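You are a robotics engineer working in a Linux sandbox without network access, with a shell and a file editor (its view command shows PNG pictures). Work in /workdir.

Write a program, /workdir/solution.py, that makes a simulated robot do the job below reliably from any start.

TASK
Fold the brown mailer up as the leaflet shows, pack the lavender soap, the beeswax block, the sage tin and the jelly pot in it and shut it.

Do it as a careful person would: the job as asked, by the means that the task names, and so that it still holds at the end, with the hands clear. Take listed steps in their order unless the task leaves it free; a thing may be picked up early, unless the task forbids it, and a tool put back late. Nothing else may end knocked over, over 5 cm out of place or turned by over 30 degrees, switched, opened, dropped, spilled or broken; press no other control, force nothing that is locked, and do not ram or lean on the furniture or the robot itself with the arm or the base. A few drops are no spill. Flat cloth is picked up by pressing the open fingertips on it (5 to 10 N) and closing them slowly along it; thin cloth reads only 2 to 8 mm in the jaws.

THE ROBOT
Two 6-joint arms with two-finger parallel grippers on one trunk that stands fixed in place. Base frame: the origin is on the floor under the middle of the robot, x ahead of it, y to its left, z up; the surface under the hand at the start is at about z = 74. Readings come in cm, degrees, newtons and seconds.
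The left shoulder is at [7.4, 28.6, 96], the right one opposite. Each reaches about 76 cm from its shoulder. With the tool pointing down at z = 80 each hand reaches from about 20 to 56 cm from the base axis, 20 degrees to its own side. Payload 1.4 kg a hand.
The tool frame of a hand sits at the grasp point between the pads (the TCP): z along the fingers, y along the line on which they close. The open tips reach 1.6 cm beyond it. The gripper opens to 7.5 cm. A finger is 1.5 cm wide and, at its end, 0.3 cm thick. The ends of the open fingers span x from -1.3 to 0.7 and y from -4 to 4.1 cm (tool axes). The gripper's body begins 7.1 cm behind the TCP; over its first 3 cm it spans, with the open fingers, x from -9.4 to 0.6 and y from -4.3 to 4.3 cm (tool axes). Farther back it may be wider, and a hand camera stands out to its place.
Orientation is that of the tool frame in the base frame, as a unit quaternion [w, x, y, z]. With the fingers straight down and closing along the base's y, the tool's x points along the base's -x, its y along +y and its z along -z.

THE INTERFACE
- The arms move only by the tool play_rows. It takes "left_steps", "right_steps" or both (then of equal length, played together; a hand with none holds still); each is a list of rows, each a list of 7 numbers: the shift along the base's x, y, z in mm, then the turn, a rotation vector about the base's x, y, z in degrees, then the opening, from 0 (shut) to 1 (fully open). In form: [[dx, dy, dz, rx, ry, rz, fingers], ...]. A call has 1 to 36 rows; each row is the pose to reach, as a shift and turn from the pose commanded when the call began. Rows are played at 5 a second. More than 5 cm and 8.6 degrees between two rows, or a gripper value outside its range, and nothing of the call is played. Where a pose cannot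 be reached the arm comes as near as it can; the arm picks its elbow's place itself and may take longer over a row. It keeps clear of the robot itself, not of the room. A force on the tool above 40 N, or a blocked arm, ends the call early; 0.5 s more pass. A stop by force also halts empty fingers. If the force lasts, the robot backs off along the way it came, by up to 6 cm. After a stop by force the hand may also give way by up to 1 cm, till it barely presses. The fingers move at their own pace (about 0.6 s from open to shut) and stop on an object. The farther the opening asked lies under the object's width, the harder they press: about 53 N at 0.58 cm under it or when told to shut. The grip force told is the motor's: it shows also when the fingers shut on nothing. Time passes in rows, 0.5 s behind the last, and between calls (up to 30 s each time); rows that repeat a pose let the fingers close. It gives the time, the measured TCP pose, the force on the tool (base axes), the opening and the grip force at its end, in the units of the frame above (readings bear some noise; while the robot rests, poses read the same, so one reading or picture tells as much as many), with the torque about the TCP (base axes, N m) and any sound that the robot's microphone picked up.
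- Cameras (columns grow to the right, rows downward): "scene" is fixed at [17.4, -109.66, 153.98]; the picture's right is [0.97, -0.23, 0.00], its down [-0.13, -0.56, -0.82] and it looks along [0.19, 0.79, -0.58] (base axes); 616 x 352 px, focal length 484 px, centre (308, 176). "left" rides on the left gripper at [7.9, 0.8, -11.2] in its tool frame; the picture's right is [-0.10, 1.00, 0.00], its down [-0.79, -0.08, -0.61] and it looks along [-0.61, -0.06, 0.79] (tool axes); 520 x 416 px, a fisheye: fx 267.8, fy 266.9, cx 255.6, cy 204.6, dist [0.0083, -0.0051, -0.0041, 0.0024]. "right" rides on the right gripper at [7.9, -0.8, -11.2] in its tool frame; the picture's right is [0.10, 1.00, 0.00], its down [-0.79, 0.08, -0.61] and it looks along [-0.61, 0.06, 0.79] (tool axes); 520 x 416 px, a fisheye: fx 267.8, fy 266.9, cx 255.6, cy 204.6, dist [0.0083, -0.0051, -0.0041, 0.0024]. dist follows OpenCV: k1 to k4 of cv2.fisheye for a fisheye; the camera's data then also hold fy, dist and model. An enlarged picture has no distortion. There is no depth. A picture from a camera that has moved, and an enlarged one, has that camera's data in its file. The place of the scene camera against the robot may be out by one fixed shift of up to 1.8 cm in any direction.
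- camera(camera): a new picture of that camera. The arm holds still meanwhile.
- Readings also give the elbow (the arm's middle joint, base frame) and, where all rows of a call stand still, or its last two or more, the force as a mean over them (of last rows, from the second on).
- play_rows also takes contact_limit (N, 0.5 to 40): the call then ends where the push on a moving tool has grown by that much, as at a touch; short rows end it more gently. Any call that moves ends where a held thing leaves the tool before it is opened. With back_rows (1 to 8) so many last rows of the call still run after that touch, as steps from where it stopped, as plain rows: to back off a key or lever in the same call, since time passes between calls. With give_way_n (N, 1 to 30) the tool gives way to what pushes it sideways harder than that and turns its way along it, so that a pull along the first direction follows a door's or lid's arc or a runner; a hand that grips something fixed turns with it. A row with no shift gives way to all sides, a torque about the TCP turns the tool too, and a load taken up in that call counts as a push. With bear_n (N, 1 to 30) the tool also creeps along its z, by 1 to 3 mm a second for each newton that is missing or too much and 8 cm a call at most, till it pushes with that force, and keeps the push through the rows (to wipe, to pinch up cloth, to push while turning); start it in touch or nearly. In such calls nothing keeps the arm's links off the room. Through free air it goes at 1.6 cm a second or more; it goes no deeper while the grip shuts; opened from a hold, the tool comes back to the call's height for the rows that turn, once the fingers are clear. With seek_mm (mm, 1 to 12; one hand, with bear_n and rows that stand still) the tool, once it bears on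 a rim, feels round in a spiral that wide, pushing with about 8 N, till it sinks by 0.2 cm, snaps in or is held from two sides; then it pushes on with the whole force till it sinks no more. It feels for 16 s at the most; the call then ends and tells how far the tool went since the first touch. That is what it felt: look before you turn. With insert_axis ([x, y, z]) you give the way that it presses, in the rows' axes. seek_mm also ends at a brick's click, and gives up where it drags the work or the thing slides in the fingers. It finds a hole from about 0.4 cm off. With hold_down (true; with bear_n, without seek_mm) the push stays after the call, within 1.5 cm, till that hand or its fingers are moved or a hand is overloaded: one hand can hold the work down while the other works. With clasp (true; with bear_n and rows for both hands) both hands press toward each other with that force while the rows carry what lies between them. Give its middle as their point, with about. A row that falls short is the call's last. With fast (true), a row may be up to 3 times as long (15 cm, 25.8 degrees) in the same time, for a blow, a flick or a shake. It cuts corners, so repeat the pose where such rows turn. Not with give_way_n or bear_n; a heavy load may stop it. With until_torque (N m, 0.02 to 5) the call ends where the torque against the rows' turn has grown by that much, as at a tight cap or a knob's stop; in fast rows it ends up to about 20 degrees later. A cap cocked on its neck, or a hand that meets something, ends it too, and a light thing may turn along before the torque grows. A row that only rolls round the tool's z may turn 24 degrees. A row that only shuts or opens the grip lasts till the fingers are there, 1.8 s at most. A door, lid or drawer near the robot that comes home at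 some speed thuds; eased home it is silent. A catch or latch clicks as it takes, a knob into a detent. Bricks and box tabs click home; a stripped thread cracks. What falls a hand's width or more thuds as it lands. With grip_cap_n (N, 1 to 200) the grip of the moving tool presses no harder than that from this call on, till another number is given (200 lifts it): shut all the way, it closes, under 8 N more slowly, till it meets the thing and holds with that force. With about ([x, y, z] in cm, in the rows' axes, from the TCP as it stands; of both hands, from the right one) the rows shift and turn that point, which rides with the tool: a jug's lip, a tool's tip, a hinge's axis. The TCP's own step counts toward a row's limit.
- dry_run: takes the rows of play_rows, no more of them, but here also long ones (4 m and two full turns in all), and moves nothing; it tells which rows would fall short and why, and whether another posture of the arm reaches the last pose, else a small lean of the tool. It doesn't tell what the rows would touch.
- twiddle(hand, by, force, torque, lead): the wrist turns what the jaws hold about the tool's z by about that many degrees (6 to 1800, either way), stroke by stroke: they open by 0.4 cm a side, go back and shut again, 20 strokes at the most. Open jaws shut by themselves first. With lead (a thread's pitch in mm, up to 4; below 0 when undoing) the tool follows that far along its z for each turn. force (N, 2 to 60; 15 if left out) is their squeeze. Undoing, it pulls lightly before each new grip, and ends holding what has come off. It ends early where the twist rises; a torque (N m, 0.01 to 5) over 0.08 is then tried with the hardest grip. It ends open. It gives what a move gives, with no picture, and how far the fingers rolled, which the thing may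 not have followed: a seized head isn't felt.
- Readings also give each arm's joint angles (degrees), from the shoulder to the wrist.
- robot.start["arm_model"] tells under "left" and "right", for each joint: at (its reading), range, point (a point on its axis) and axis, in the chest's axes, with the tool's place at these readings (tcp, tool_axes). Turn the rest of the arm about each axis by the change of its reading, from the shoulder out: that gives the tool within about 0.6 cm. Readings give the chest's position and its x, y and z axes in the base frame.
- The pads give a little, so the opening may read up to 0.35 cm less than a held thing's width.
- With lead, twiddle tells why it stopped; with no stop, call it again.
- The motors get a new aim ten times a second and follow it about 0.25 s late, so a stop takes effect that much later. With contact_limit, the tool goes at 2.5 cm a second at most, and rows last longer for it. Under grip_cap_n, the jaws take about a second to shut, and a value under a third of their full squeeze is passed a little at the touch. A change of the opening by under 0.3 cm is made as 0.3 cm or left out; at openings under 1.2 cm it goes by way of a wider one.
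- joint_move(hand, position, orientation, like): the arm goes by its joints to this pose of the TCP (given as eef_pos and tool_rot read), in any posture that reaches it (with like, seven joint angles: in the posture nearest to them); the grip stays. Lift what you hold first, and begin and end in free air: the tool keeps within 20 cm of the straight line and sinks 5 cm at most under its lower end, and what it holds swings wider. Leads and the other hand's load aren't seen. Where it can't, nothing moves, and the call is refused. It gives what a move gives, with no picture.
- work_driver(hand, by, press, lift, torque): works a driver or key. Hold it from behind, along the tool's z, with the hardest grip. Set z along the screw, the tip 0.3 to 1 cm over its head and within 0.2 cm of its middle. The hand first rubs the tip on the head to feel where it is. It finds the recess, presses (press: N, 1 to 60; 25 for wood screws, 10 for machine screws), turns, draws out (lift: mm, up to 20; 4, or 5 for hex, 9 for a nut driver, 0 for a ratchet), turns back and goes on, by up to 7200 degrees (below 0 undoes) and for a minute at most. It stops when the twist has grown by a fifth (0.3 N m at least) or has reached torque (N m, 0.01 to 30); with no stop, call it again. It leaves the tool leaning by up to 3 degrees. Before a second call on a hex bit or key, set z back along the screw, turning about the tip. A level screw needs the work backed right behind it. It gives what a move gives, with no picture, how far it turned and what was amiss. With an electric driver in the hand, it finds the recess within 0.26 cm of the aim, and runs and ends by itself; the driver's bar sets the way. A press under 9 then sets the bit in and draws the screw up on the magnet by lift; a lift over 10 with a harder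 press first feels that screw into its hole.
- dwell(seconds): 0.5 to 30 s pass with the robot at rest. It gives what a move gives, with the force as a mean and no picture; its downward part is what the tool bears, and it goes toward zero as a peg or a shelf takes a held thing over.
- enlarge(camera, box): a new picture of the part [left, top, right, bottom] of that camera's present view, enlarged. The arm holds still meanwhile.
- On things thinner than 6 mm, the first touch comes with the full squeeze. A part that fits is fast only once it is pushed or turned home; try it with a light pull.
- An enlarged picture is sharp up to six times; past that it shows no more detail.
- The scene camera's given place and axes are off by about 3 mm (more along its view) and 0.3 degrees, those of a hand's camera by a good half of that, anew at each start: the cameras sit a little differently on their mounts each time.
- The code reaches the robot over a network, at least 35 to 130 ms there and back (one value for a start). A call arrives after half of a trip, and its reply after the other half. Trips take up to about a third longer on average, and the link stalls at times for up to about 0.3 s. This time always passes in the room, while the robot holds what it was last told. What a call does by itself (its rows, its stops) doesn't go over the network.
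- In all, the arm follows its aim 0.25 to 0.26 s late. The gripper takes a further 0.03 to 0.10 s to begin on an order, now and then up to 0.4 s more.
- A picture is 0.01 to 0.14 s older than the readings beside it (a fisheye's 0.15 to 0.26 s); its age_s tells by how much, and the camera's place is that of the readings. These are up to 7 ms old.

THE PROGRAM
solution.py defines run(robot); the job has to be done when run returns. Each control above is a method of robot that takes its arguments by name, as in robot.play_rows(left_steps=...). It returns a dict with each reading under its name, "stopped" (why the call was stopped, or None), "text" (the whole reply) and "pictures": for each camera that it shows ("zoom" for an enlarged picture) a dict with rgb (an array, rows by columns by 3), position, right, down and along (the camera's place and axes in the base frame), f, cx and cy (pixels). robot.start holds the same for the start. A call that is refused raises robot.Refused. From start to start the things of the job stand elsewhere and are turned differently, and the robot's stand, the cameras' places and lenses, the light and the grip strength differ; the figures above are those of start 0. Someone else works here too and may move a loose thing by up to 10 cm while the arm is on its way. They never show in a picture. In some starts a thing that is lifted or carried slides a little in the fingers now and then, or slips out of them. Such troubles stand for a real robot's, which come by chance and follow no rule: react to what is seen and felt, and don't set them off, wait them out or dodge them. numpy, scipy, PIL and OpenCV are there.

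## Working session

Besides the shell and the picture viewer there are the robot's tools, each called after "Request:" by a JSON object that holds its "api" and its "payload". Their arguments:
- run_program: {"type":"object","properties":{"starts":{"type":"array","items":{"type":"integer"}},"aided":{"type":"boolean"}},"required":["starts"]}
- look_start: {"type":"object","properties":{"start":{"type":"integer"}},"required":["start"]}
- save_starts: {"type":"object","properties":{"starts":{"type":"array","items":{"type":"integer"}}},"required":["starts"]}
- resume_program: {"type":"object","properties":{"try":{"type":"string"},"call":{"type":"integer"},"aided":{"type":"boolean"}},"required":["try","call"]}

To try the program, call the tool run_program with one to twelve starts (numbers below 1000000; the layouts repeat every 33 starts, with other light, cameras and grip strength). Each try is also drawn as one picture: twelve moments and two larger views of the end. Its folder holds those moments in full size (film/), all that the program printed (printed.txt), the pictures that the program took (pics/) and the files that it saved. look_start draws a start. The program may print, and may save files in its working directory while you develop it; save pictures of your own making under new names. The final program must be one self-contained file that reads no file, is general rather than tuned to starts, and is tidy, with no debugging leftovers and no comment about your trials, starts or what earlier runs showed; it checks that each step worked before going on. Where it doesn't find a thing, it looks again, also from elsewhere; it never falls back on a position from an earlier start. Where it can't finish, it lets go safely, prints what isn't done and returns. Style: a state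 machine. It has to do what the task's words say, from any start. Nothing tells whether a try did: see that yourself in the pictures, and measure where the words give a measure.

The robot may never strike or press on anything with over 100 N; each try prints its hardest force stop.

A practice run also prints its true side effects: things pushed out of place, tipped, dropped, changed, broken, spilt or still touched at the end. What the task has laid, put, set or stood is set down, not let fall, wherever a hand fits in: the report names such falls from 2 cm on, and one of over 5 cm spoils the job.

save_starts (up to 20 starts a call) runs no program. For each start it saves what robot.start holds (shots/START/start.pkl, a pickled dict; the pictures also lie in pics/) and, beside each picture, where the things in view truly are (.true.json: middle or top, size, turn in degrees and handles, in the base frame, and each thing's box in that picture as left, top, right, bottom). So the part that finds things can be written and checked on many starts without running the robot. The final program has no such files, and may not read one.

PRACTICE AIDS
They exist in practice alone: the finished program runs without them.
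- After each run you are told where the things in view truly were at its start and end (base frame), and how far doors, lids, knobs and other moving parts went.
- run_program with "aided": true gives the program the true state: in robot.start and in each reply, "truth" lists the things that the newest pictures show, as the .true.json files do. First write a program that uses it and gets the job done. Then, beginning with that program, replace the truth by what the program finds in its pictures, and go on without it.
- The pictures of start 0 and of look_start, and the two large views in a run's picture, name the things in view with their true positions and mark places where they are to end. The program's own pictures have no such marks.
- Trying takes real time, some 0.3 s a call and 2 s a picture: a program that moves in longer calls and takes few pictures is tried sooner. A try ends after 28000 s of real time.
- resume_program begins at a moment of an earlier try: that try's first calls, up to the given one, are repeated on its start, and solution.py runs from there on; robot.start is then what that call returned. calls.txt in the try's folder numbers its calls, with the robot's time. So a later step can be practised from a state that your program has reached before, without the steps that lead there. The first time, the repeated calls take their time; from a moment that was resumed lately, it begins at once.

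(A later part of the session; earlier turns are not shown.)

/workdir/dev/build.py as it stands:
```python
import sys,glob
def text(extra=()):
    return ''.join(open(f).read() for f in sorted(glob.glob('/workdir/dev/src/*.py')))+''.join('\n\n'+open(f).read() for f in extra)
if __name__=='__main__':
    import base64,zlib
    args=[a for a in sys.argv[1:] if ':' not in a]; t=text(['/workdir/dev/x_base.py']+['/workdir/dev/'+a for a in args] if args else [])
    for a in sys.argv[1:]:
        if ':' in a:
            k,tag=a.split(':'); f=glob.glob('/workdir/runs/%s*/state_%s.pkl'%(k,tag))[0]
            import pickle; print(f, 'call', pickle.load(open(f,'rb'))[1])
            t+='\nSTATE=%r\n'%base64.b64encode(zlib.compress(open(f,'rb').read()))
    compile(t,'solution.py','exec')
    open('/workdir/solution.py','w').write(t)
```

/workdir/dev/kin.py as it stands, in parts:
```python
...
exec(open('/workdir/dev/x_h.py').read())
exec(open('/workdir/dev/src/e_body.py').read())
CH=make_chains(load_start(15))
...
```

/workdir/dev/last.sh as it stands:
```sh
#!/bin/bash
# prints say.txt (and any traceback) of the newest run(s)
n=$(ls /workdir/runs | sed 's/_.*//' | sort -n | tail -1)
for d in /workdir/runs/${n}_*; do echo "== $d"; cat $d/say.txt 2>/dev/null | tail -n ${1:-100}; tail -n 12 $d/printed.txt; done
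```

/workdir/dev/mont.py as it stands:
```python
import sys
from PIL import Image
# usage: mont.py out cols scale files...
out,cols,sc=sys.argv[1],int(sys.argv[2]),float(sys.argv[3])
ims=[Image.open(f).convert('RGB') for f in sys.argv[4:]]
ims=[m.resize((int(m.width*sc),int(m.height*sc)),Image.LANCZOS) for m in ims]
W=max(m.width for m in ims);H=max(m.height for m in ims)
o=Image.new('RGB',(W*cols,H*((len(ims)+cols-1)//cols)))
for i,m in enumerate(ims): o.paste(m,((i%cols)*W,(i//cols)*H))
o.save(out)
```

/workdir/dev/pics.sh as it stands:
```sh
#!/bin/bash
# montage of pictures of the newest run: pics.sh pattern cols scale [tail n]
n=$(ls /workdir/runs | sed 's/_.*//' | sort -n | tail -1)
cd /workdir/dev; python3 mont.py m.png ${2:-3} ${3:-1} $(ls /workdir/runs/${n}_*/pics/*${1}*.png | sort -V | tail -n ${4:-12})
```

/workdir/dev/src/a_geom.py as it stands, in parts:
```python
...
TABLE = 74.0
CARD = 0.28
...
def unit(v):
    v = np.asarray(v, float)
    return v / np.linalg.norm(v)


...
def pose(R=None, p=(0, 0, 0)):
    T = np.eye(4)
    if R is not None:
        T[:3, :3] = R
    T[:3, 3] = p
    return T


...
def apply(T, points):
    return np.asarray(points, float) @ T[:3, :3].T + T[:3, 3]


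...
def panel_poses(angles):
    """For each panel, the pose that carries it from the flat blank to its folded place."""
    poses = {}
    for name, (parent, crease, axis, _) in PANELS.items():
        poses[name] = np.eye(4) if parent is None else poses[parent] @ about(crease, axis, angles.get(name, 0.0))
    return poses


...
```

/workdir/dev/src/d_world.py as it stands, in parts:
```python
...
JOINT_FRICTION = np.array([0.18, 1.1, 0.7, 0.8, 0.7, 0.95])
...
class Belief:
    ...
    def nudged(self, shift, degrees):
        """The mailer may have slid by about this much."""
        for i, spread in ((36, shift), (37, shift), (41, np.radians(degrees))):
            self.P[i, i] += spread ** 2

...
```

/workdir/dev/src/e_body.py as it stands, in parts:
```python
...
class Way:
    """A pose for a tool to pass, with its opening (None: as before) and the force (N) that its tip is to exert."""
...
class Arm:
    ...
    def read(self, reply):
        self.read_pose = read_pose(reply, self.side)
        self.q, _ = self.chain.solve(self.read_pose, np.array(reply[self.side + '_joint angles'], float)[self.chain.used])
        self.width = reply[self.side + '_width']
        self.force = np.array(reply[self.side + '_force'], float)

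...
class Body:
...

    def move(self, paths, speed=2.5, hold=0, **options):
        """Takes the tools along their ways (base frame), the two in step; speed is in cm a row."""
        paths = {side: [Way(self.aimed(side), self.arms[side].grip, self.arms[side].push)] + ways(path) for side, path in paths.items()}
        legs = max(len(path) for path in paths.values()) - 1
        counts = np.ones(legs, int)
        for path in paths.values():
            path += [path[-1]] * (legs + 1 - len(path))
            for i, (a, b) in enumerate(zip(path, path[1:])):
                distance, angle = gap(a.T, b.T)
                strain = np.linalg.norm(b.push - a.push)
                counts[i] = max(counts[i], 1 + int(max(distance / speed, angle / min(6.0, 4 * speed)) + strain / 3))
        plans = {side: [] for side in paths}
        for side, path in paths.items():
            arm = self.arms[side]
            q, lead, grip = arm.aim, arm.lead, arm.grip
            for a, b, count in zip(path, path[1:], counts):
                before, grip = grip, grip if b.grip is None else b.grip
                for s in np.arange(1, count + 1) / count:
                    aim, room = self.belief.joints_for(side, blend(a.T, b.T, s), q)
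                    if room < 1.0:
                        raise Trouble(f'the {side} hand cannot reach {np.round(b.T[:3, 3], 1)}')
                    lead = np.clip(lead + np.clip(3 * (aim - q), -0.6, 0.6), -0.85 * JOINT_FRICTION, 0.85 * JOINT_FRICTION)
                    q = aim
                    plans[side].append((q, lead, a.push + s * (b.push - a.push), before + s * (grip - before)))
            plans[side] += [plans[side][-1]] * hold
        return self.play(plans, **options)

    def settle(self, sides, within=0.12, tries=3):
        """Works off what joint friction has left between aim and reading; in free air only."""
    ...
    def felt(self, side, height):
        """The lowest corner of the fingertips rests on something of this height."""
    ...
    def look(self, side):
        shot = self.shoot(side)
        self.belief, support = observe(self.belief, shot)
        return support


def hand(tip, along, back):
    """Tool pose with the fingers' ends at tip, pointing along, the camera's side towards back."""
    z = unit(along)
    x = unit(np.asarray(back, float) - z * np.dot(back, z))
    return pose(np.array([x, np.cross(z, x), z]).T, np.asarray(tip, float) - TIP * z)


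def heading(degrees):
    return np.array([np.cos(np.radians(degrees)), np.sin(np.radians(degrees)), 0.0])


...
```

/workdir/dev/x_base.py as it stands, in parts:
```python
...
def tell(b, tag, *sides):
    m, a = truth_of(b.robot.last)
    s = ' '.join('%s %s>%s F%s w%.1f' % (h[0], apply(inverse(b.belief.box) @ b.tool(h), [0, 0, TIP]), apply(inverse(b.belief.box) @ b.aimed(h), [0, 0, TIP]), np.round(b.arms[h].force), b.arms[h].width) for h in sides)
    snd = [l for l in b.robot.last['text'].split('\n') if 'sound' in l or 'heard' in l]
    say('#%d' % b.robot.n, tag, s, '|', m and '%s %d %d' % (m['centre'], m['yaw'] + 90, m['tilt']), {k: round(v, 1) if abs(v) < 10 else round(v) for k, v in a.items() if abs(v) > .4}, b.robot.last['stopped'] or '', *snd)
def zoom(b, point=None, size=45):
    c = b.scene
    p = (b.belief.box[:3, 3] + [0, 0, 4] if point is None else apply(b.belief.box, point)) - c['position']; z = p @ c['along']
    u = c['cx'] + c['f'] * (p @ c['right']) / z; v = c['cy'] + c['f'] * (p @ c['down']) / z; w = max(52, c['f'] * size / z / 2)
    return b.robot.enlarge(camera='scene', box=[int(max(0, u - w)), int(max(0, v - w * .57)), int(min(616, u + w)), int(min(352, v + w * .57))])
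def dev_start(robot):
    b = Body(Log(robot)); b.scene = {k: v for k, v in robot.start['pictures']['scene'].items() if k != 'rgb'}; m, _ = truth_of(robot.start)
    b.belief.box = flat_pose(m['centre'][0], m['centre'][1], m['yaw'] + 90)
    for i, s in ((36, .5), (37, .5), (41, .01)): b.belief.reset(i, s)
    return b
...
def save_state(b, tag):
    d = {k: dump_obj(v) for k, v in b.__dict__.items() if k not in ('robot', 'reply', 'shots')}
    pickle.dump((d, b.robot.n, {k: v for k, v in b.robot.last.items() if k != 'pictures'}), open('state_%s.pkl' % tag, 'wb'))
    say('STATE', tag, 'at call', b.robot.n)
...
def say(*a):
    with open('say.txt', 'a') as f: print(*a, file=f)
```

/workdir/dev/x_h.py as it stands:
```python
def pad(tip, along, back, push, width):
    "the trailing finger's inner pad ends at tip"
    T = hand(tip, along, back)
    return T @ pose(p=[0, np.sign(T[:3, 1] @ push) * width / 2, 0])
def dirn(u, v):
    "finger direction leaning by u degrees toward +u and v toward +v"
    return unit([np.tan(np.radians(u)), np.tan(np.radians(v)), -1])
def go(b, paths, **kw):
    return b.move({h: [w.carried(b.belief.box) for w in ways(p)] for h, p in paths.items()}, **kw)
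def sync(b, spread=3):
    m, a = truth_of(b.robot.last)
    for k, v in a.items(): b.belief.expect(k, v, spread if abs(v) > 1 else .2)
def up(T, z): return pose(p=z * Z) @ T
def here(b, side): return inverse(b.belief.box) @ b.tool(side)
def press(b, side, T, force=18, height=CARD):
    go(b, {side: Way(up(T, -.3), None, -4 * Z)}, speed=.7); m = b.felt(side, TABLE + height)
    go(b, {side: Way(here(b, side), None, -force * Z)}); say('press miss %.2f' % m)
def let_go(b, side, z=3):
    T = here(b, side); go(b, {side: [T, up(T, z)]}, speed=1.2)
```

Request:
{"api": "run_program", "payload": {"starts": [15], "aided": true}}

```text
start 15: the program crashed; ended at 114 s after 92 calls; force stops 0; side effects: gift box is still touched; gift box left dust is still touched; picture: runs/025_start15/film.png
truly, at the start (base frame, cm): brown mailer middle [34.4, 0.3, 74.1], turned -90.0 degrees; lavender soap middle [55.4, -23.8, 75.2], turned -66.0 degrees; brown mailer inside top [34.8, 0.3, 74.3], turned -90.0 degrees; beeswax block middle [42.8, 37.0, 75.0], turned -31.0 degrees; sage tin middle [64.9, 20.8, 75.2], turned 13.0 degrees; jelly pot middle [63.5, -21.9, 75.9], turned -15.0 degrees; brown mailer left outer wall middle [34.3, 13.3, 74.1], turned to 0.0 degrees (shut 90.0, open 0.0); brown mailer right outer wall middle [34.5, -12.7, 74.1], turned to 0.0 degrees (shut 90.0, open 0.0); brown mailer left wall top middle [34.3, 16.8, 74.1], turned to 0.0 degrees (shut 90.0, open 0.0); brown mailer left front ear middle [25.2, 12.5, 74.1], turned to -0.0 degrees (shut 90.0, open 0.0); brown mailer right wall top middle [34.5, -16.1, 74.1], turned to 0.0 degrees (shut 90.0, open 0.0); brown mailer right front ear middle [25.3, -12.0, 74.1], turned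 to -0.0 degrees (shut 90.0, open 0.0); brown mailer left inner wall middle [34.3, 20.3, 74.1], turned to 0.0 degrees (shut 90.0, open 0.0); brown mailer right inner wall middle [34.6, -19.6, 74.1], turned to 0.0 degrees (shut 90.0, open 0.0); brown mailer right back ear middle [43.7, -11.8, 74.1], turned to 0.0 degrees (shut 90.0, open 0.0); brown mailer front wall middle [25.1, 0.3, 74.1], turned to 0.0 degrees (shut 90.0, open 0.0)
truly, at the end (base frame, cm): brown mailer middle [34.6, -0.5, 74.1], turned -96.0 degrees; lavender soap middle [55.4, -23.8, 75.2], turned -66.0 degrees; brown mailer inside top [35.0, -0.5, 74.3], turned -96.0 degrees; beeswax block middle [42.8, 37.0, 75.0], turned -31.0 degrees; sage tin middle [64.9, 20.8, 75.2], turned 13.0 degrees; jelly pot middle [63.5, -21.9, 75.9], turned -15.0 degrees; brown mailer left lid wing middle [54.2, 8.7, 74.1], turned to -0.0 degrees (shut 90.0, open 0.0); brown mailer left back ear middle [45.0, 10.8, 74.2], turned to 0.0 degrees (shut 90.0, open 0.0); brown mailer right outer wall middle [33.3, -13.4, 74.2], turned to 0.0 degrees (shut 90.0, open 0.0); brown mailer back wall middle [43.9, -1.4, 74.1], turned to -0.0 degrees (shut 90.0, open 0.0); brown mailer front wall middle [25.4, 0.4, 74.2], turned to 0.0 degrees (shut 90.0, open 0.0); brown mailer right back ear middle [42.6, -13.6, 74.2], turned to 0.0 degrees (shut 90.0, open 0.0); brown mailer right front ear middle [24.3, -11.8, 74.2], turned to 0.0 degrees (shut 90.0, open 0.0); brown mailer right wall top middle [33.0, -16.9, 74.2], turned to -0.0 degrees (shut 90.0, open 0.0); brown mailer lid middle [53.0, -2.3, 74.2], turned to 0.0 degrees (shut 90.0, open 0.0); brown mailer left outer wall middle [35.9, 12.4, 74.2], turned to 0.0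 degrees (shut 90.0, open 0.0)
truly, parts that move: brown mailer left outer wall turns from 90 (shut) to 0 (open) degrees: 0 at the start, 0 to 0 on the way, 0 at the end; brown mailer right outer wall turns from 90 (shut) to 0 (open) degrees: 0 at the start, 0 to 0 on the way, 0 at the end; brown mailer left wall top turns from 90 (shut) to 0 (open) degrees: 0 at the start, 0 to 0 on the way, -0 at the end; brown mailer left front ear turns from 90 (shut) to 0 (open) degrees: -0 at the start, -0 to -0 on the way, -0 at the end; brown mailer right wall top turns from 90 (shut) to 0 (open) degrees: 0 at the start, 0 to 0 on the way, -0 at the end; brown mailer right front ear turns from 90 (shut) to 0 (open) degrees: -0 at the start, -0 to -0 on the way, 0 at the end; brown mailer left inner wall turns from 90 (shut) to 0 (open) degrees: 0 at the start, 0 to 0 on the way, 0 at the end; brown mailer right inner wall turns from 90 (shut) to 0 (open) degrees: 0 at the start, 0 to 0 on the way, -0 at the end
Traceback (most recent call last):
  File "solution.py", line 813, in run
    go(b, {w: [L(e - p + (z0 - .5) * Z)]}, speed=.5); go(b, {w: Way(L(e - p + z0 * Z), 3, -6 * Z)}); m = b.felt(w, TABLE); tell(b, 'TRIAL %d %d %d miss %.2f' % (fw, bl, F, m), w)
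    ~~^^^^^^^^^^^^^^^^^^^^^^^^^^^^^^^^^^^^^^^^^^^^^^
  File "solution.py", line 788, in go
    return b.move({h: [w.carried(b.belief.box) for w in ways(p)] for h, p in paths.items()}, **kw)
           ~~~~~~^^^^^^^^^^^^^^^^^^^^^^^^^^^^^^^^^^^^^^^^^^^^^^^^^^^^^^^^^^^^^^^^^^^^^^^^^^^^^^^^^
  File "solution.py", line 661, in move
    raise Trouble(f'the {side} hand cannot reach {np.round(b.T[:3, 3], 1)}')
<run_path>.Trouble: the left hand cannot reach [52.3 10.2 75. ]
```

```bash
cd /workdir/dev; ./last.sh
```

```text
== /workdir/runs/025_start15
press miss -0.07
#10 hold r [-0.3 -3.6  0.1]>[ 0.2 -3.   0.5] F[ 2.  4. 18.] w0.0 | [34.4, 0.3, 74.1] 0 0 {} 
#16 TRIAL 10 0 6 miss 0.09 l [16.9 12.8  0.3]>[16.8 12.8  0.4] F[ 2. -1.  3.] w3.0 | [34.4, 0.3, 74.1] 0 0 {} 
#17 at edge l [17.7 11.2  0.4]>[17.2 12.   0.3] F[-6.  3.  1.] w3.0 | [34.5, 0.2, 74.1] 0 0 {} 
#18 lifted l [19.4  9.4  1.8]>[17.2 11.9  1.2] F[ 1.  1. -1.] w3.0 | [34.5, 0.2, 74.1] -1 0 {} 
#26 TRIAL 10 0 4 miss 0.07 l [16.8 13.2  0.3]>[16.8 12.8  0.4] F[0. 1. 4.] w3.0 | [34.5, 0.1, 74.1] -1 0 {} 
#27 at edge l [17.7 11.8  0.4]>[17.3 12.   0.3] F[-5.  4.  2.] w3.0 | [34.5, 0.1, 74.1] -1 0 {} 
#28 lifted l [17.8 11.8  0.7]>[17.3 11.9  1.3] F[-0.  3. -2.] w3.0 | [34.5, 0.1, 74.1] -1 0 {'wingL': 1.0} 
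#35 TRIAL 3 0 5 miss 0.02 l [16.8 13.1  0.1]>[16.8 12.8  0.1] F[-3.  1.  2.] w3.0 | [34.5, 0.1, 74.1] -1 0 {} 
#36 at edge l [17.8 11.8  0.3]>[17.3 12.   0.1] F[-4.  3.  3.] w3.0 | [34.5, 0.1, 74.1] -1 0 {} 
#37 lifted l [18.  11.6  0.6]>[17.3 11.9  1. ] F[-1.  3. -2.] w3.0 | [34.5, 0.0, 74.1] -2 0 {'wingL': 0.7} 
#45 TRIAL 18 0 5 miss 0.21 l [16.8 13.2  0.5]>[16.8 12.9  0.8] F[-0.  0.  4.] w3.0 | [34.5, 0.0, 74.1] -2 0 {} 
#46 at edge l [17.6 11.6  0.7]>[17.2 12.1  0.5] F[-4.  2.  1.] w3.0 | [34.5, 0.0, 74.1] -2 0 {} 
#47 lifted l [17.7 11.6  1. ]>[17.2 11.9  1.5] F[ 1.  3. -1.] w3.0 | [34.5, 0.0, 74.1] -2 0 {} 
#55 TRIAL 10 10 5 miss 0.02 l [16.6 13.2  0.4]>[16.8 12.9  0.4] F[-0. -1.  3.] w3.0 | [34.5, 0.0, 74.1] -2 0 {} 
#56 at edge l [17.4 11.7  0.5]>[17.2 12.   0.4] F[-6.  5.  2.] w3.0 | [34.5, -0.1, 74.1] -2 0 {} 
#57 lifted l [19.2  9.6  1.8]>[17.2 11.9  1.4] F[ 1.  0. -2.] w3.0 | [34.6, -0.2, 74.1] -3 0 {'wingL': 0.5} 
#64 TRIAL 10 20 5 miss 0.13 l [16.6 13.1  0.5]>[16.8 12.8  0.6] F[1. 0. 2.] w3.0 | [34.6, -0.2, 74.1] -3 0 {} 
#65 at edge l [17.4 11.4  0.8]>[17.2 12.   0.5] F[-4.  4.  1.] w3.0 | [34.6, -0.2, 74.1] -4 0 {} 
#66 lifted l [18.8  9.7  2. ]>[17.2 11.9  1.5] F[ 1. -0. -1.] w3.0 | [34.6, -0.3, 74.1] -5 0 {} 
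#74 TRIAL 10 -10 5 miss -0.28 l [16.8 13.   0.4]>[16.6 12.9  0.1] F[-4.  1.  4.] w3.0 | [34.6, -0.3, 74.1] -5 0 {} 
#75 at edge l [17.4 12.5  0.8]>[17.4 12.   0.6] F[4. 4. 6.] w3.0 | [34.6, -0.3, 74.1] -5 0 {} 
#76 lifted l [18.3 10.5  1.5]>[17.3 11.9  1.4] F[-1.  0. -2.] w3.0 | [34.6, -0.4, 74.1] -5 0 {} 
#84 TRIAL 3 15 5 miss 0.01 l [16.9 13.   0.2]>[16.8 12.8  0.3] F[4. 0. 6.] w3.0 | [34.6, -0.4, 74.1] -5 0 {} 
#85 at edge l [17.4 11.8  0.4]>[17.2 12.   0.2] F[-3.  5.  3.] w3.0 | [34.6, -0.4, 74.1] -5 0 {} 
#86 lifted l [17.6 11.4  0.7]>[17.3 11.9  1.2] F[-1.  4. -2.] w3.0 | [34.6, -0.5, 74.1] -6 0 {} 
  File "<frozen runpy>", line 88, in _run_code
  File "solution.py", line 813, in run
    go(b, {w: [L(e - p + (z0 - .5) * Z)]}, speed=.5); go(b, {w: Way(L(e - p + z0 * Z), 3, -6 * Z)}); m = b.felt(w, TABLE); tell(b, 'TRIAL %d %d %d miss %.2f' % (fw, bl, F, m), w)
    ~~^^^^^^^^^^^^^^^^^^^^^^^^^^^^^^^^^^^^^^^^^^^^^^
  File "solution.py", line 788, in go
    return b.move({h: [w.carried(b.belief.box) for w in ways(p)] for h, p in paths.items()}, **kw)
           ~~~~~~^^^^^^^^^^^^^^^^^^^^^^^^^^^^^^^^^^^^^^^^^^^^^^^^^^^^^^^^^^^^^^^^^^^^^^^^^^^^^^^^^
  File "solution.py", line 661, in move
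    raise Trouble(f'the {side} hand cannot reach {np.round(b.T[:3, 3], 1)}')
<run_path>.Trouble: the left hand cannot reach [52.3 10.2 75. ]
```

```bash
cd /workdir/dev; cat > x_e11.py <<'E'
def run(robot):
    b = dev_start(robot); w, o, s = 'left', 'right', 1
    go(b, {'left': hand([-2, 12, 16], dirn(5, -10), heading(160)), 'right': hand([-2, -12, 16], dirn(5, 10), heading(200))})
    b.look('left'); b.look('right')
    H = hand([1, -2 * s, CARD + .25], dirn(15, 20 * s), heading(-130 * s))
    go(b, {o: Way(up(H, 3), 0)}); b.settle([o]); b.look(o)
    press(b, o, H, 28); tell(b, 'hold', o)
    edges = dict(c=(-59, [16.5, 13.27, 0], 8.72, 'wingL'), s=(-90, [19, 14, 0], 8.72, 'wingL'), e=(-90, [9.3, 15.2, 0], 9.5, 'backearL'))
    for k, fw, F, sp in (('c', 10, 3, .4), ('c', 10, 4, .4), ('c', 10, 4, 1), ('c', 3, 3, .4), ('c', 3, 4, 1), ('c', 18, 4, .4), ('s', 10, 4, .4), ('s', 10, 3, 1), ('s', 3, 4, .4), ('s', 10, 6, .4), ('e', 10, 4, .4), ('e', 10, 6, .4), ('e', 3, 3, .4)):
      try:
        hd, e, v0, name = edges[k]; p = heading(hd); e = np.array(e); r = e[1] - v0
        L = lambda tip: pad(tip, unit(-Z + np.tan(np.radians(fw)) * p), heading(hd - 90), p, 3)
        z0 = .3 * max(0, np.sin(np.radians(fw)))
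        go(b, {w: Way(L(e - 1 * p + 1.5 * Z), 3)}); b.settle([w]); b.belief.nudged(.3, 1); b.look(w)
        go(b, {w: [L(e - p + (z0 - .5) * Z)]}, speed=.5); go(b, {w: Way(L(e - p + z0 * Z), 3, -6 * Z)}); m = b.felt(w, TABLE)
        say('TRIAL', k, fw, F, sp, 'miss %.2f' % m)
        go(b, {w: [Way(L(e + z0 * Z), 3, F * p - 7 * Z)] + [Way(L(e + z0 * Z), 3, F * p - f * Z) for f in (6, 5, 4, 3, 2)]}, speed=.4); tell(b, 'at edge', w)
        def arc(psi, f):
            a = np.radians(psi); tip = np.array([e[0], s * (v0 + r * np.cos(a)), z0 + r * np.sin(a)])
            return Way(L(tip), 3, f * (p * np.cos(a) - Z * np.sin(a)) + .8 * Z)
        go(b, {w: [arc(0, F), arc(22, F)]}, speed=sp); zoom(b); tell(b, 'lifted', w)
        T = here(b, w); go(b, {w: [T, pose(p=-2.5 * p + .5 * Z) @ T]}, speed=1)
      except Trouble as t: say(t)
E
python3 build.py x_h.py x_e11.py
```

```text
(no output)
```

Request:
{"api": "run_program", "payload": {"starts": [15], "aided": true}}

```text
start 15: the program ran to its end; ended at 150 s after 132 calls; force stops 0; side effects: gift box is still touched; picture: runs/026_start15/film.png
truly, at the start (base frame, cm): brown mailer middle [34.4, 0.3, 74.1], turned -90.0 degrees; lavender soap middle [55.4, -23.8, 75.2], turned -66.0 degrees; brown mailer inside top [34.8, 0.3, 74.3], turned -90.0 degrees; beeswax block middle [42.8, 37.0, 75.0], turned -31.0 degrees; sage tin middle [64.9, 20.8, 75.2], turned 13.0 degrees; jelly pot middle [63.5, -21.9, 75.9], turned -15.0 degrees; brown mailer left outer wall middle [34.3, 13.3, 74.1], turned to 0.0 degrees (shut 90.0, open 0.0); brown mailer right outer wall middle [34.5, -12.7, 74.1], turned to 0.0 degrees (shut 90.0, open 0.0); brown mailer left wall top middle [34.3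, 16.8, 74.1], turned to 0.0 degrees (shut 90.0, open 0.0); brown mailer left front ear middle [25.2, 12.5, 74.1], turned to -0.0 degrees (shut 90.0, open 0.0); brown mailer right wall top middle [34.5, -16.1, 74.1], turned to 0.0 degrees (shut 90.0, open 0.0); brown mailer right front ear middle [25.3, -12.0, 74.1], turned to -0.0 degrees (shut 90.0, open 0.0); brown mailer left inner wall middle [34.3, 20.3, 74.1], turned to 0.0 degrees (shut 90.0, open 0.0); brown mailer right inner wall middle [34.6, -19.6, 74.1], turned to 0.0 degrees (shut 90.0, open 0.0); brown mailer right back ear middle [43.7, -11.8, 74.1], turned to 0.0 degrees (shut 90.0, open 0.0); brown mailer front wall middle [25.1, 0.3, 74.1], turned to 0.0 degrees (shut 90.0, open 0.0)
truly, at the end (base frame, cm): brown mailer middle [34.4, 0.0, 74.1], turned -91.0 degrees; lavender soap middle [55.4, -23.8, 75.2], turned -66.0 degrees; brown mailer inside top [34.8, 0.0, 74.3], turned -91.0 degrees; beeswax block middle [42.8, 37.0, 75.0], turned -31.0 degrees; sage tin middle [64.9, 20.8, 75.2], turned 13.0 degrees; jelly pot middle [63.5, -21.9, 75.9], turned -15.0 degrees; brown mailer left back ear middle [43.8, 12.1, 74.2], turned to 0.0 degrees (shut 90.0, open 0.0); brown mailer left wall top middle [34.7, 16.5, 74.1], turned to 0.0 degrees (shut 90.0, open 0.0); brown mailer right outer wall middle [34.2, -13.0, 74.2], turned to 0.0 degrees (shut 90.0, open 0.0); brown mailer left outer wall middle [34.7, 13.0, 74.1], turned to 0.0 degrees (shut 90.0, open 0.0); brown mailer front wall middle [25.2, 0.2, 74.2], turned to 0.0 degrees (shut 90.0, open 0.0); brown mailer back wall middle [43.7, -0.1, 74.2], turned to 0.0 degrees (shut 90.0, open 0.0); brown mailer left inner wall middle [34.8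, 20.0, 74.1], turned to -0.0 degrees (shut 90.0, open 0.0); brown mailer left lid wing middle [53.2, 10.8, 74.2], turned to 0.6 degrees (shut 90.0, open 0.0); brown mailer right front ear middle [25.0, -12.0, 74.2], turned to 0.0 degrees (shut 90.0, open 0.0); brown mailer right back ear middle [43.4, -12.4, 74.2], turned to 0.0 degrees (shut 90.0, open 0.0)
truly, parts that move: brown mailer left outer wall turns from 90 (shut) to 0 (open) degrees: 0 at the start, 0 to 0 on the way, 0 at the end; brown mailer right outer wall turns from 90 (shut) to 0 (open) degrees: 0 at the start, 0 to 0 on the way, 0 at the end; brown mailer left wall top turns from 90 (shut) to 0 (open) degrees: 0 at the start, 0 to 0 on the way, 0 at the end; brown mailer left front ear turns from 90 (shut) to 0 (open) degrees: -0 at the start, -0 to -0 on the way, -0 at the end; brown mailer right wall top turns from 90 (shut) to 0 (open) degrees: 0 at the start, 0 to 0 on the way, -0 at the end; brown mailer right front ear turns from 90 (shut) to 0 (open) degrees: -0 at the start, -0 to -0 on the way, 0 at the end; brown mailer left inner wall turns from 90 (shut) to 0 (open) degrees: 0 at the start, 0 to 0 on the way, -0 at the end; brown mailer right inner wall turns from 90 (shut) to 0 (open) degrees: 0 at the start, 0 to 0 on the way, -0 at the end
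```

```bash
cd /workdir/dev; ./last.sh
```

```text
== /workdir/runs/026_start15
press miss -0.04
#10 hold r [-0.5 -3.5  0.1]>[ 0.1 -3.1  0.5] F[ 3.  4. 20.] w0.0 | [34.4, 0.3, 74.1] 0 0 {} 
TRIAL c 10 3 0.4 miss 0.11
#18 at edge l [17.5 11.8  0.3]>[17.2 12.   0.3] F[-4.  2.  2.] w3.0 | [34.4, 0.3, 74.1] 0 0 {} 
#20 lifted l [17.5 11.7  1. ]>[17.3 11.7  2. ] F[ 1.  2. -3.] w3.0 | [34.4, 0.3, 74.1] 0 0 {'wingL': 3.2, 'back': 0.7} 
TRIAL c 10 4 0.4 miss -0.12
#29 at edge l [16.9 12.8  0.3]>[17.2 12.   0.3] F[-4.  4.  5.] w3.0 | [34.4, 0.3, 74.1] 0 0 {'wingL': 1.1} 
#31 lifted l [17.8 11.7  1. ]>[17.3 11.7  2. ] F[ 1.  2. -2.] w3.0 | [34.4, 0.2, 74.1] 0 0 {'wingL': 3.4, 'back': 0.9} 
TRIAL c 10 4 1 miss 0.02
#40 at edge l [17.6 11.8  0.4]>[17.2 12.   0.3] F[-4.  3.  2.] w3.0 | [34.4, 0.2, 74.1] 0 0 {'wingL': 1.0} 
#42 lifted l [17.7 11.8  1. ]>[17.3 11.7  2. ] F[-1.  3. -2.] w3.0 | [34.4, 0.2, 74.1] -1 0 {'wingL': 3.7, 'back': 1.1} 
TRIAL c 3 3 0.4 miss -0.05
#50 at edge l [17.5 11.9  0.3]>[17.3 12.   0.1] F[-5.  2.  3.] w3.0 | [34.4, 0.2, 74.1] -1 0 {} 
#52 lifted l [17.6 11.8  0.8]>[17.3 11.6  1.8] F[-0.  4. -3.] w3.0 | [34.4, 0.2, 74.1] -1 0 {'wingL': 2.8} 
TRIAL c 3 4 1 miss 0.07
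#61 at edge l [17.1 12.1  0.3]>[17.3 12.   0.1] F[-4.  3.  6.] w3.0 | [34.4, 0.2, 74.1] -1 0 {} 
#63 lifted l [17.7 11.5  1. ]>[17.3 11.7  1.8] F[ 0.  1. -2.] w3.0 | [34.5, 0.1, 74.1] -1 0 {'wingL': 3.7, 'back': 0.7} 
TRIAL c 18 4 0.4 miss 0.14
#72 at edge l [17.4 11.7  0.6]>[17.2 12.1  0.5] F[-3.  2.  0.] w3.0 | [34.5, 0.1, 74.1] -1 0 {} 
#74 lifted l [17.5 11.6  1.4]>[17.2 11.7  2.3] F[ 0.  2. -2.] w3.0 | [34.5, 0.1, 74.1] -1 0 {'wingL': 3.9, 'back': 0.7} 
TRIAL s 10 4 0.4 miss -0.18
#83 at edge l [19.3 12.2  0.6]>[19.1 12.5  0.4] F[2. 4. 6.] w3.0 | [34.5, 0.1, 74.1] -1 0 {'wingL': 1.0} 
#85 lifted l [19.3 12.   1.9]>[19.  12.1  2.3] F[-2.  4. -1.] w3.0 | [34.4, 0.1, 74.1] -1 0 {'wingL': 6.7, 'back': 2.2} 
TRIAL s 10 3 1 miss -0.30
#94 at edge l [19.5 13.2  0.7]>[19.1 12.5  0.5] F[2. 3. 6.] w3.0 | [34.4, 0.1, 74.1] -1 0 {'wingL': 0.6} 
the left hand cannot reach [54.2 11.3 77.9]
the left hand cannot reach [54.2 12.5 77.2]
TRIAL s 10 6 0.4 miss -0.09
the left hand cannot reach [54.5 11.8 75.9]
TRIAL e 10 4 0.4 miss 0.32
#108 at edge l [ 9.4 13.4  0.2]>[ 9.3 13.7  0.3] F[-2.  4.  3.] w3.0 | [34.4, 0.1, 74.1] -1 0 {'wingL': 0.6} 
#110 lifted l [ 9.5 13.3  1.7]>[ 9.3 13.3  2.4] F[ 2.  3. -2.] w3.0 | [34.4, 0.1, 74.1] -1 0 {'backearL': 12, 'wingL': 0.6} 
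TRIAL e 10 6 0.4 miss 0.14
#119 at edge l [ 9.2 13.4  0.3]>[ 9.2 13.7  0.3] F[-2.  4.  2.] w3.0 | [34.4, 0.1, 74.1] -1 0 {'wingL': 0.6} 
#121 lifted l [ 9.2 13.3  1.5]>[ 9.3 13.3  2.4] F[ 0.  5. -1.] w3.0 | [34.4, 0.1, 74.1] -1 0 {'backearL': 10, 'wingL': 0.6} 
TRIAL e 3 3 0.4 miss 0.07
#129 at edge l [ 9.  13.4  0.1]>[ 9.3 13.7  0.1] F[-1.  3.  3.] w3.0 | [34.4, 0.0, 74.1] -1 0 {'wingL': 0.6} 
#131 lifted l [ 9.1 13.3  1.5]>[ 9.3 13.3  2.2] F[ 0.  3. -2.] w3.0 | [34.4, 0.0, 74.1] -1 0 {'backearL': 12, 'wingL': 0.6} 
```

```bash
cd /workdir/dev
cat > x_e12.py <<'E'
def plate(phi, r, v, off=.4):
    a = np.radians(phi)
    return np.array([6.15 + r * np.cos(a) + off * np.sin(a), v, .14 + r * np.sin(a) - off * np.cos(a)])
def seen(b):
    zoom(b)
def run(robot):
    b = dev_start(robot); w, o, s = 'left', 'right', 1
    go(b, {'left': hand([-2, 12, 16], dirn(5, -10), heading(160)), 'right': hand([-2, -12, 16], dirn(5, 10), heading(200))})
    b.look('left'); b.look('right')
    H = hand([-1, -2 * s, CARD + .25], dirn(15, 20 * s), heading(-130 * s))
    go(b, {o: Way(up(H, 3), 0)}); b.settle([o]); b.look(o)
    press(b, o, H, 26); tell(b, 'hold', o)
    hd, e, fw, F = -59, np.array([16.5, 13.27, 0]), 10, 3.5; p = heading(hd)
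    L = lambda tip: pad(tip, unit(-Z + np.tan(np.radians(fw)) * p), heading(hd - 90), p, 3)
    z0 = .05
    go(b, {w: Way(L(e - 1 * p + 1.5 * Z), 3)}); b.settle([w]); b.belief.nudged(.3, 1); b.look(w)
    go(b, {w: [L(e - p + (z0 - .5) * Z)]}, speed=.5); go(b, {w: Way(L(e - p + z0 * Z), 3, -6 * Z)}); m = b.felt(w, TABLE)
    go(b, {w: [Way(L(e + z0 * Z), 3, F * p - 7 * Z)] + [Way(L(e + z0 * Z), 3, F * p - f * Z) for f in (6, 5, 4, 3, 2)]}, speed=.4); tell(b, 'at edge', w)
    def arc(psi, f):
        T = panel_poses({'wingL': psi, 'back': .35 * psi, 'lid': .1 * psi})['wingL']
        return Way(L(apply(T, e + z0 * Z)), 3, f * T[:3, :3] @ p + 2.5 * Z)
    for psi in (10, 20, 30, 40, 50, 60):
        go(b, {w: arc(psi, F)}, speed=.5); zoom(b); tell(b, 'lifted %d' % psi, w)
    T = here(b, w); go(b, {w: [T, pose(p=[0, 5, -1]) @ T]}, speed=1); zoom(b); tell(b, 'off', w)
    save_state(b, 'a')
E
python3 build.py x_h.py x_e12.py
```

```text
(no output)
```

Request:
{"api": "run_program", "payload": {"starts": [15], "aided": true}}

```text
start 15: the program ran to its end; ended at 31 s after 30 calls; force stops 0; side effects: gift box is still touched; picture: runs/027_start15/film.png
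truly, at the start (base frame, cm): brown mailer middle [34.4, 0.3, 74.1], turned -90.0 degrees; lavender soap middle [55.4, -23.8, 75.2], turned -66.0 degrees; brown mailer inside top [34.8, 0.3, 74.3], turned -90.0 degrees; beeswax block middle [42.8, 37.0, 75.0], turned -31.0 degrees; sage tin middle [64.9, 20.8, 75.2], turned 13.0 degrees; jelly pot middle [63.5, -21.9, 75.9], turned -15.0 degrees; brown mailer left outer wall middle [34.3, 13.3, 74.1], turned to 0.0 degrees (shut 90.0, open 0.0); brown mailer right outer wall middle [34.5, -12.7, 74.1], turned to 0.0 degrees (shut 90.0, open 0.0); brown mailer left wall top middle [34.3, 16.8, 74.1], turned to 0.0 degrees (shut 90.0, open 0.0); brown mailer left front ear middle [25.2, 12.5, 74.1], turned to -0.0 degrees (shut 90.0, open 0.0); brown mailer right wall top middle [34.5, -16.1, 74.1], turned to 0.0 degrees (shut 90.0, open 0.0); brown mailer right front ear middle [25.3, -12.0, 74.1], turned to -0.0 degrees (shut 90.0, open 0.0); brown mailer left inner wall middle [34.3, 20.3, 74.1], turned to 0.0 degrees (shut 90.0, open 0.0); brown mailer right inner wall middle [34.6, -19.6, 74.1], turned to 0.0 degrees (shut 90.0, open 0.0); brown mailer right back ear middle [43.7, -11.8, 74.1], turned to 0.0 degrees (shut 90.0, open 0.0); brown mailer front wall middle [25.1, 0.3, 74.1], turned to 0.0 degrees (shut 90.0, open 0.0)
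truly, at the end (base frame, cm): brown mailer middle [34.4, 0.3, 74.1], turned -90.0 degrees; lavender soap middle [55.4, -23.8, 75.2], turned -66.0 degrees; brown mailer inside top [34.8, 0.3, 74.3], turned -90.0 degrees; beeswax block middle [42.8, 37.0, 75.0], turned -31.0 degrees; sage tin middle [64.9, 20.8, 75.2], turned 13.0 degrees; jelly pot middle [63.5, -21.9, 75.9], turned -15.0 degrees; brown mailer front wall middle [25.2, 0.3, 74.2], turned to 0.0 degrees (shut 90.0, open 0.0); brown mailer left lid wing middle [52.9, 11.4, 74.2], turned to 0.1 degrees (shut 90.0, open 0.0); brown mailer right outer wall middle [34.5, -12.7, 74.2], turned to 0.0 degrees (shut 90.0, open 0.0); brown mailer left back ear middle [43.6, 12.6, 74.2], turned to 0.0 degrees (shut 90.0, open 0.0); brown mailer right front ear middle [25.3, -12.0, 74.2], turned to 0.0 degrees (shut 90.0, open 0.0); brown mailer back wall middle [43.7, 0.3, 74.2], turned to 0.0 degrees (shut 90.0, open 0.0); brown mailer right wall top middle [34.5, -16.2, 74.2], turned to -0.0 degrees (shut 90.0, open 0.0); brown mailer right back ear middle [43.6, -11.9, 74.2], turned to 0.0 degrees (shut 90.0, open 0.0); brown mailer right inner wall middle [34.5, -19.6, 74.2], turned to -0.0 degrees (shut 90.0, open 0.0); brown mailer left outer wall middle [34.4, 13.3, 74.1], turned to 0.0 degrees (shut 90.0, open 0.0)
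truly, parts that move: brown mailer left outer wall turns from 90 (shut) to 0 (open) degrees: 0 at the start, 0 to 0 on the way, 0 at the end; brown mailer right outer wall turns from 90 (shut) to 0 (open) degrees: 0 at the start, 0 to 0 on the way, 0 at the end; brown mailer left wall top turns from 90 (shut) to 0 (open) degrees: 0 at the start, 0 to 0 on the way, -0 at the end; brown mailer left front ear turns from 90 (shut) to 0 (open) degrees: -0 at the start, -0 to -0 on the way, 0 at the end; brown mailer right wall top turns from 90 (shut) to 0 (open) degrees: 0 at the start, 0 to 0 on the way, -0 at the end; brown mailer right front ear turns from 90 (shut) to 0 (open) degrees: -0 at the start, -0 to -0 on the way, 0 at the end; brown mailer left inner wall turns from 90 (shut) to 0 (open) degrees: 0 at the start, 0 to 0 on the way, 0 at the end; brown mailer right inner wall turns from 90 (shut) to 0 (open) degrees: 0 at the start, 0 to 0 on the way, -0 at the end
```

```bash
cd /workdir/dev; ./last.sh; ./pics.sh zoom 3 .7 6
```

```text
== /workdir/runs/027_start15
press miss -0.17
#8 hold r [-2.3 -3.6  0.1]>[-1.7 -3.2  0.5] F[ 2.  3. 19.] w0.0 | [34.4, 0.3, 74.1] 0 0 {} 
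#16 at edge l [16.8 12.1  0.3]>[17.2 12.   0.3] F[-5.  3.  5.] w3.0 | [34.4, 0.3, 74.1] 0 0 {} 
#18 lifted 10 l [18.9 10.5  2.8]>[17.2 12.   1.8] F[ 2. -0. -0.] w3.0 | [34.4, 0.3, 74.1] 0 0 {} 
#20 lifted 20 l [19.2 10.2  4.1]>[16.9 11.8  3.2] F[ 3.  0. -1.] w3.0 | [34.4, 0.3, 74.1] 0 0 {} 
#22 lifted 30 l [18.5 10.   5. ]>[16.5 11.4  4.6] F[ 4. -1. -2.] w3.0 | [34.4, 0.3, 74.1] 0 0 {} 
#24 lifted 40 l [18.2  9.6  6.4]>[16.  11.   5.9] F[ 4. -1. -1.] w3.0 | [34.4, 0.3, 74.1] 0 0 {} 
#26 lifted 50 l [17.7  9.3  7.5]>[15.3 10.5  7. ] F[ 4. -1. -0.] w3.0 | [34.4, 0.3, 74.1] 0 0 {} 
#28 lifted 60 l [17.1  8.9  8.5]>[14.6  9.8  8. ] F[ 4. -1. -0.] w3.0 | [34.4, 0.3, 74.1] 0 0 {} 
#30 off l [16.7 13.9  6.8]>[17.1 13.9  7.5] F[ 4. -1. -1.] w3.0 | [34.4, 0.3, 74.1] 0 0 {} 
STATE a at call 30
```

View /workdir/dev/m.png

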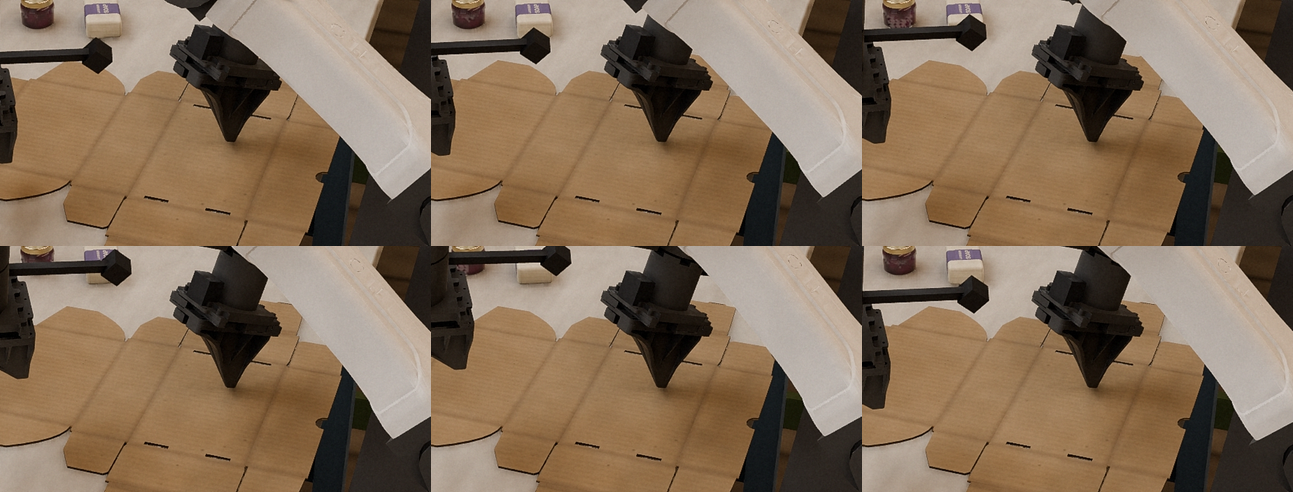

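```bash
cd /workdir/dev; python3 - <<'E'
s=open('src/e_body.py').read()
s=s.replace("def move(self, paths, speed=2.5, hold=0, **options):","def move(self, paths, speed=2.5, hold=0, ramp=3.0, leading=0.85, **options):")
s=s.replace("+ strain / 3))","+ strain / ramp))")
s=s.replace("-0.85 * JOINT_FRICTION, 0.85 * JOINT_FRICTION)","-leading * JOINT_FRICTION, leading * JOINT_FRICTION)")
open('src/e_body.py','w').write(s)
s=open('x_e12.py').read()
a=s.index("    go(b, {w: [L(e - p + (z0 - .5)"); b=s.index("    def arc")
s=s[:a]+'''    go(b, {w: [L(e - p + (z0 - .5) * Z)]}, speed=.5); go(b, {w: Way(L(e - p + z0 * Z), 3, -6 * Z)}, leading=0); m = b.felt(w, TABLE)
    F = 4.3
    go(b, {w: Way(L(e + z0 * Z), 3, F * p - 5 * Z)}, speed=.5, leading=0); tell(b, 'pressed', w)
    for f in (2, 0, -2, -4): go(b, {w: Way(L(e + z0 * Z), 3, F * p - f * Z)}, ramp=.7, leading=0); tell(b, 'at edge %d' % f, w)
'''+s[b:]
s=s.replace("+ 2.5 * Z)","+ 4.5 * Z)").replace("arc(psi, F)}, speed=.5)","arc(psi, F)}, speed=.5, leading=0)")
open('x_e12.py','w').write(s)
E
python3 build.py x_h.py x_e12.py
```

```text
(no output)
```

Request:
{"api": "run_program", "payload": {"starts": [15], "aided": true}}

```text
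start 15: the program ran to its end; ended at 36 s after 35 calls; force stops 0; side effects: gift box is still touched; picture: runs/028_start15/film.png
truly, at the start (base frame, cm): brown mailer middle [34.4, 0.3, 74.1], turned -90.0 degrees; lavender soap middle [55.4, -23.8, 75.2], turned -66.0 degrees; brown mailer inside top [34.8, 0.3, 74.3], turned -90.0 degrees; beeswax block middle [42.8, 37.0, 75.0], turned -31.0 degrees; sage tin middle [64.9, 20.8, 75.2], turned 13.0 degrees; jelly pot middle [63.5, -21.9, 75.9], turned -15.0 degrees; brown mailer left outer wall middle [34.3, 13.3, 74.1], turned to 0.0 degrees (shut 90.0, open 0.0); brown mailer right outer wall middle [34.5, -12.7, 74.1], turned to 0.0 degrees (shut 90.0, open 0.0); brown mailer left wall top middle [34.3, 16.8, 74.1], turned to 0.0 degrees (shut 90.0, open 0.0); brown mailer left front ear middle [25.2, 12.5, 74.1], turned to -0.0 degrees (shut 90.0, open 0.0); brown mailer right wall top middle [34.5, -16.1, 74.1], turned to 0.0 degrees (shut 90.0, open 0.0); brown mailer right front ear middle [25.3, -12.0, 74.1], turned to -0.0 degrees (shut 90.0, open 0.0); brown mailer left inner wall middle [34.3, 20.3, 74.1], turned to 0.0 degrees (shut 90.0, open 0.0); brown mailer right inner wall middle [34.6, -19.6, 74.1], turned to 0.0 degrees (shut 90.0, open 0.0); brown mailer right back ear middle [43.7, -11.8, 74.1], turned to 0.0 degrees (shut 90.0, open 0.0); brown mailer front wall middle [25.1, 0.3, 74.1], turned to 0.0 degrees (shut 90.0, open 0.0)
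truly, at the end (base frame, cm): brown mailer middle [34.4, 0.2, 74.1], turned -90.0 degrees; lavender soap middle [55.4, -23.8, 75.2], turned -66.0 degrees; brown mailer inside top [34.8, 0.2, 74.3], turned -90.0 degrees; beeswax block middle [42.8, 37.0, 75.0], turned -31.0 degrees; sage tin middle [64.9, 20.8, 75.2], turned 13.0 degrees; jelly pot middle [63.5, -21.9, 75.9], turned -15.0 degrees; brown mailer front wall middle [25.2, 0.3, 74.2], turned to 0.0 degrees (shut 90.0, open 0.0); brown mailer left lid wing middle [53.0, 11.2, 74.2], turned to 0.8 degrees (shut 90.0, open 0.0); brown mailer right outer wall middle [34.4, -12.8, 74.2], turned to 0.0 degrees (shut 90.0, open 0.0); brown mailer right front ear middle [25.2, -12.0, 74.2], turned to 0.0 degrees (shut 90.0, open 0.0); brown mailer back wall middle [43.8, 0.2, 74.1], turned to -0.0 degrees (shut 90.0, open 0.0); brown mailer left back ear middle [43.7, 12.4, 74.2], turned to 0.0 degrees (shut 90.0, open 0.0); brown mailer right wall top middle [34.4, -16.3, 74.2], turned to -0.0 degrees (shut 90.0, open 0.0); brown mailer right back ear middle [43.6, -12.1, 74.2], turned to 0.0 degrees (shut 90.0, open 0.0); brown mailer lid middle [52.9, 0.1, 74.1], turned to -0.0 degrees (shut 90.0, open 0.0); brown mailer right inner wall middle [34.4, -19.7, 74.2], turned to -0.0 degrees (shut 90.0, open 0.0)
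truly, parts that move: brown mailer left outer wall turns from 90 (shut) to 0 (open) degrees: 0 at the start, 0 to 0 on the way, 0 at the end; brown mailer right outer wall turns from 90 (shut) to 0 (open) degrees: 0 at the start, 0 to 0 on the way, 0 at the end; brown mailer left wall top turns from 90 (shut) to 0 (open) degrees: 0 at the start, 0 to 0 on the way, -0 at the end; brown mailer left front ear turns from 90 (shut) to 0 (open) degrees: -0 at the start, -0 to -0 on the way, 0 at the end; brown mailer right wall top turns from 90 (shut) to 0 (open) degrees: 0 at the start, 0 to 0 on the way, -0 at the end; brown mailer right front ear turns from 90 (shut) to 0 (open) degrees: -0 at the start, -0 to -0 on the way, 0 at the end; brown mailer left inner wall turns from 90 (shut) to 0 (open) degrees: 0 at the start, 0 to 0 on the way, 0 at the end; brown mailer right inner wall turns from 90 (shut) to 0 (open) degrees: 0 at the start, 0 to 0 on the way, -0 at the end
```

```bash
cd /workdir/dev; ./last.sh
```

```text
== /workdir/runs/028_start15
press miss -0.06
#10 hold r [-2.5 -3.6  0.1]>[-1.9 -3.1  0.5] F[ 2.  4. 18.] w0.0 | [34.4, 0.3, 74.1] 0 0 {} 
#17 pressed l [16.8 12.2  0.3]>[17.2 12.   0.3] F[-6.  4.  4.] w3.0 | [34.4, 0.3, 74.1] 0 0 {} 
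#18 at edge 2 l [17.5 11.6  0.5]>[17.2 12.   0.3] F[-4.  3.  0.] w3.0 | [34.4, 0.3, 74.1] 0 0 {} 
#19 at edge 0 l [18.8 10.6  1.3]>[17.2 12.   0.3] F[-2.  0.  1.] w3.0 | [34.4, 0.2, 74.1] 0 0 {'wingL': 0.8} 
#20 at edge -2 l [19.3 10.1  1.5]>[17.3 12.   0.3] F[-2.  1. -0.] w3.0 | [34.4, 0.2, 74.1] 0 0 {'wingL': 0.8} 
#21 at edge -4 l [19.4  9.8  1.6]>[17.3 12.   0.3] F[ 1. -1. -1.] w3.0 | [34.4, 0.2, 74.1] 0 0 {'wingL': 0.8} 
#23 lifted 10 l [19.5  9.7  2.6]>[17.2 12.   1.8] F[ 1.  0. -2.] w3.0 | [34.4, 0.2, 74.1] 0 0 {'wingL': 0.8} 
#25 lifted 20 l [19.5  9.6  4.2]>[16.9 11.8  3.2] F[ 1.  0. -1.] w3.0 | [34.4, 0.2, 74.1] 0 0 {'wingL': 0.8} 
#27 lifted 30 l [19.4  9.2  5.8]>[16.5 11.4  4.6] F[ 3. -1. -1.] w3.0 | [34.4, 0.2, 74.1] 0 0 {'wingL': 0.8} 
#29 lifted 40 l [19.3  8.9  7. ]>[16.  11.   5.9] F[ 5. -1. -0.] w3.0 | [34.4, 0.2, 74.1] 0 0 {'wingL': 0.8} 
#31 lifted 50 l [18.8  8.6  8.1]>[15.3 10.5  7. ] F[ 4.  0. -0.] w3.0 | [34.4, 0.2, 74.1] 0 0 {'wingL': 0.8} 
#33 lifted 60 l [18.3  8.3  9. ]>[14.6  9.8  8. ] F[ 4. -2. -0.] w3.0 | [34.4, 0.2, 74.1] 0 0 {'wingL': 0.8} 
#35 off l [18.  13.3  7.3]>[18.3 13.3  8. ] F[ 4. -1. -0.] w3.0 | [34.4, 0.2, 74.1] 0 0 {'wingL': 0.8} 
STATE a at call 35
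```

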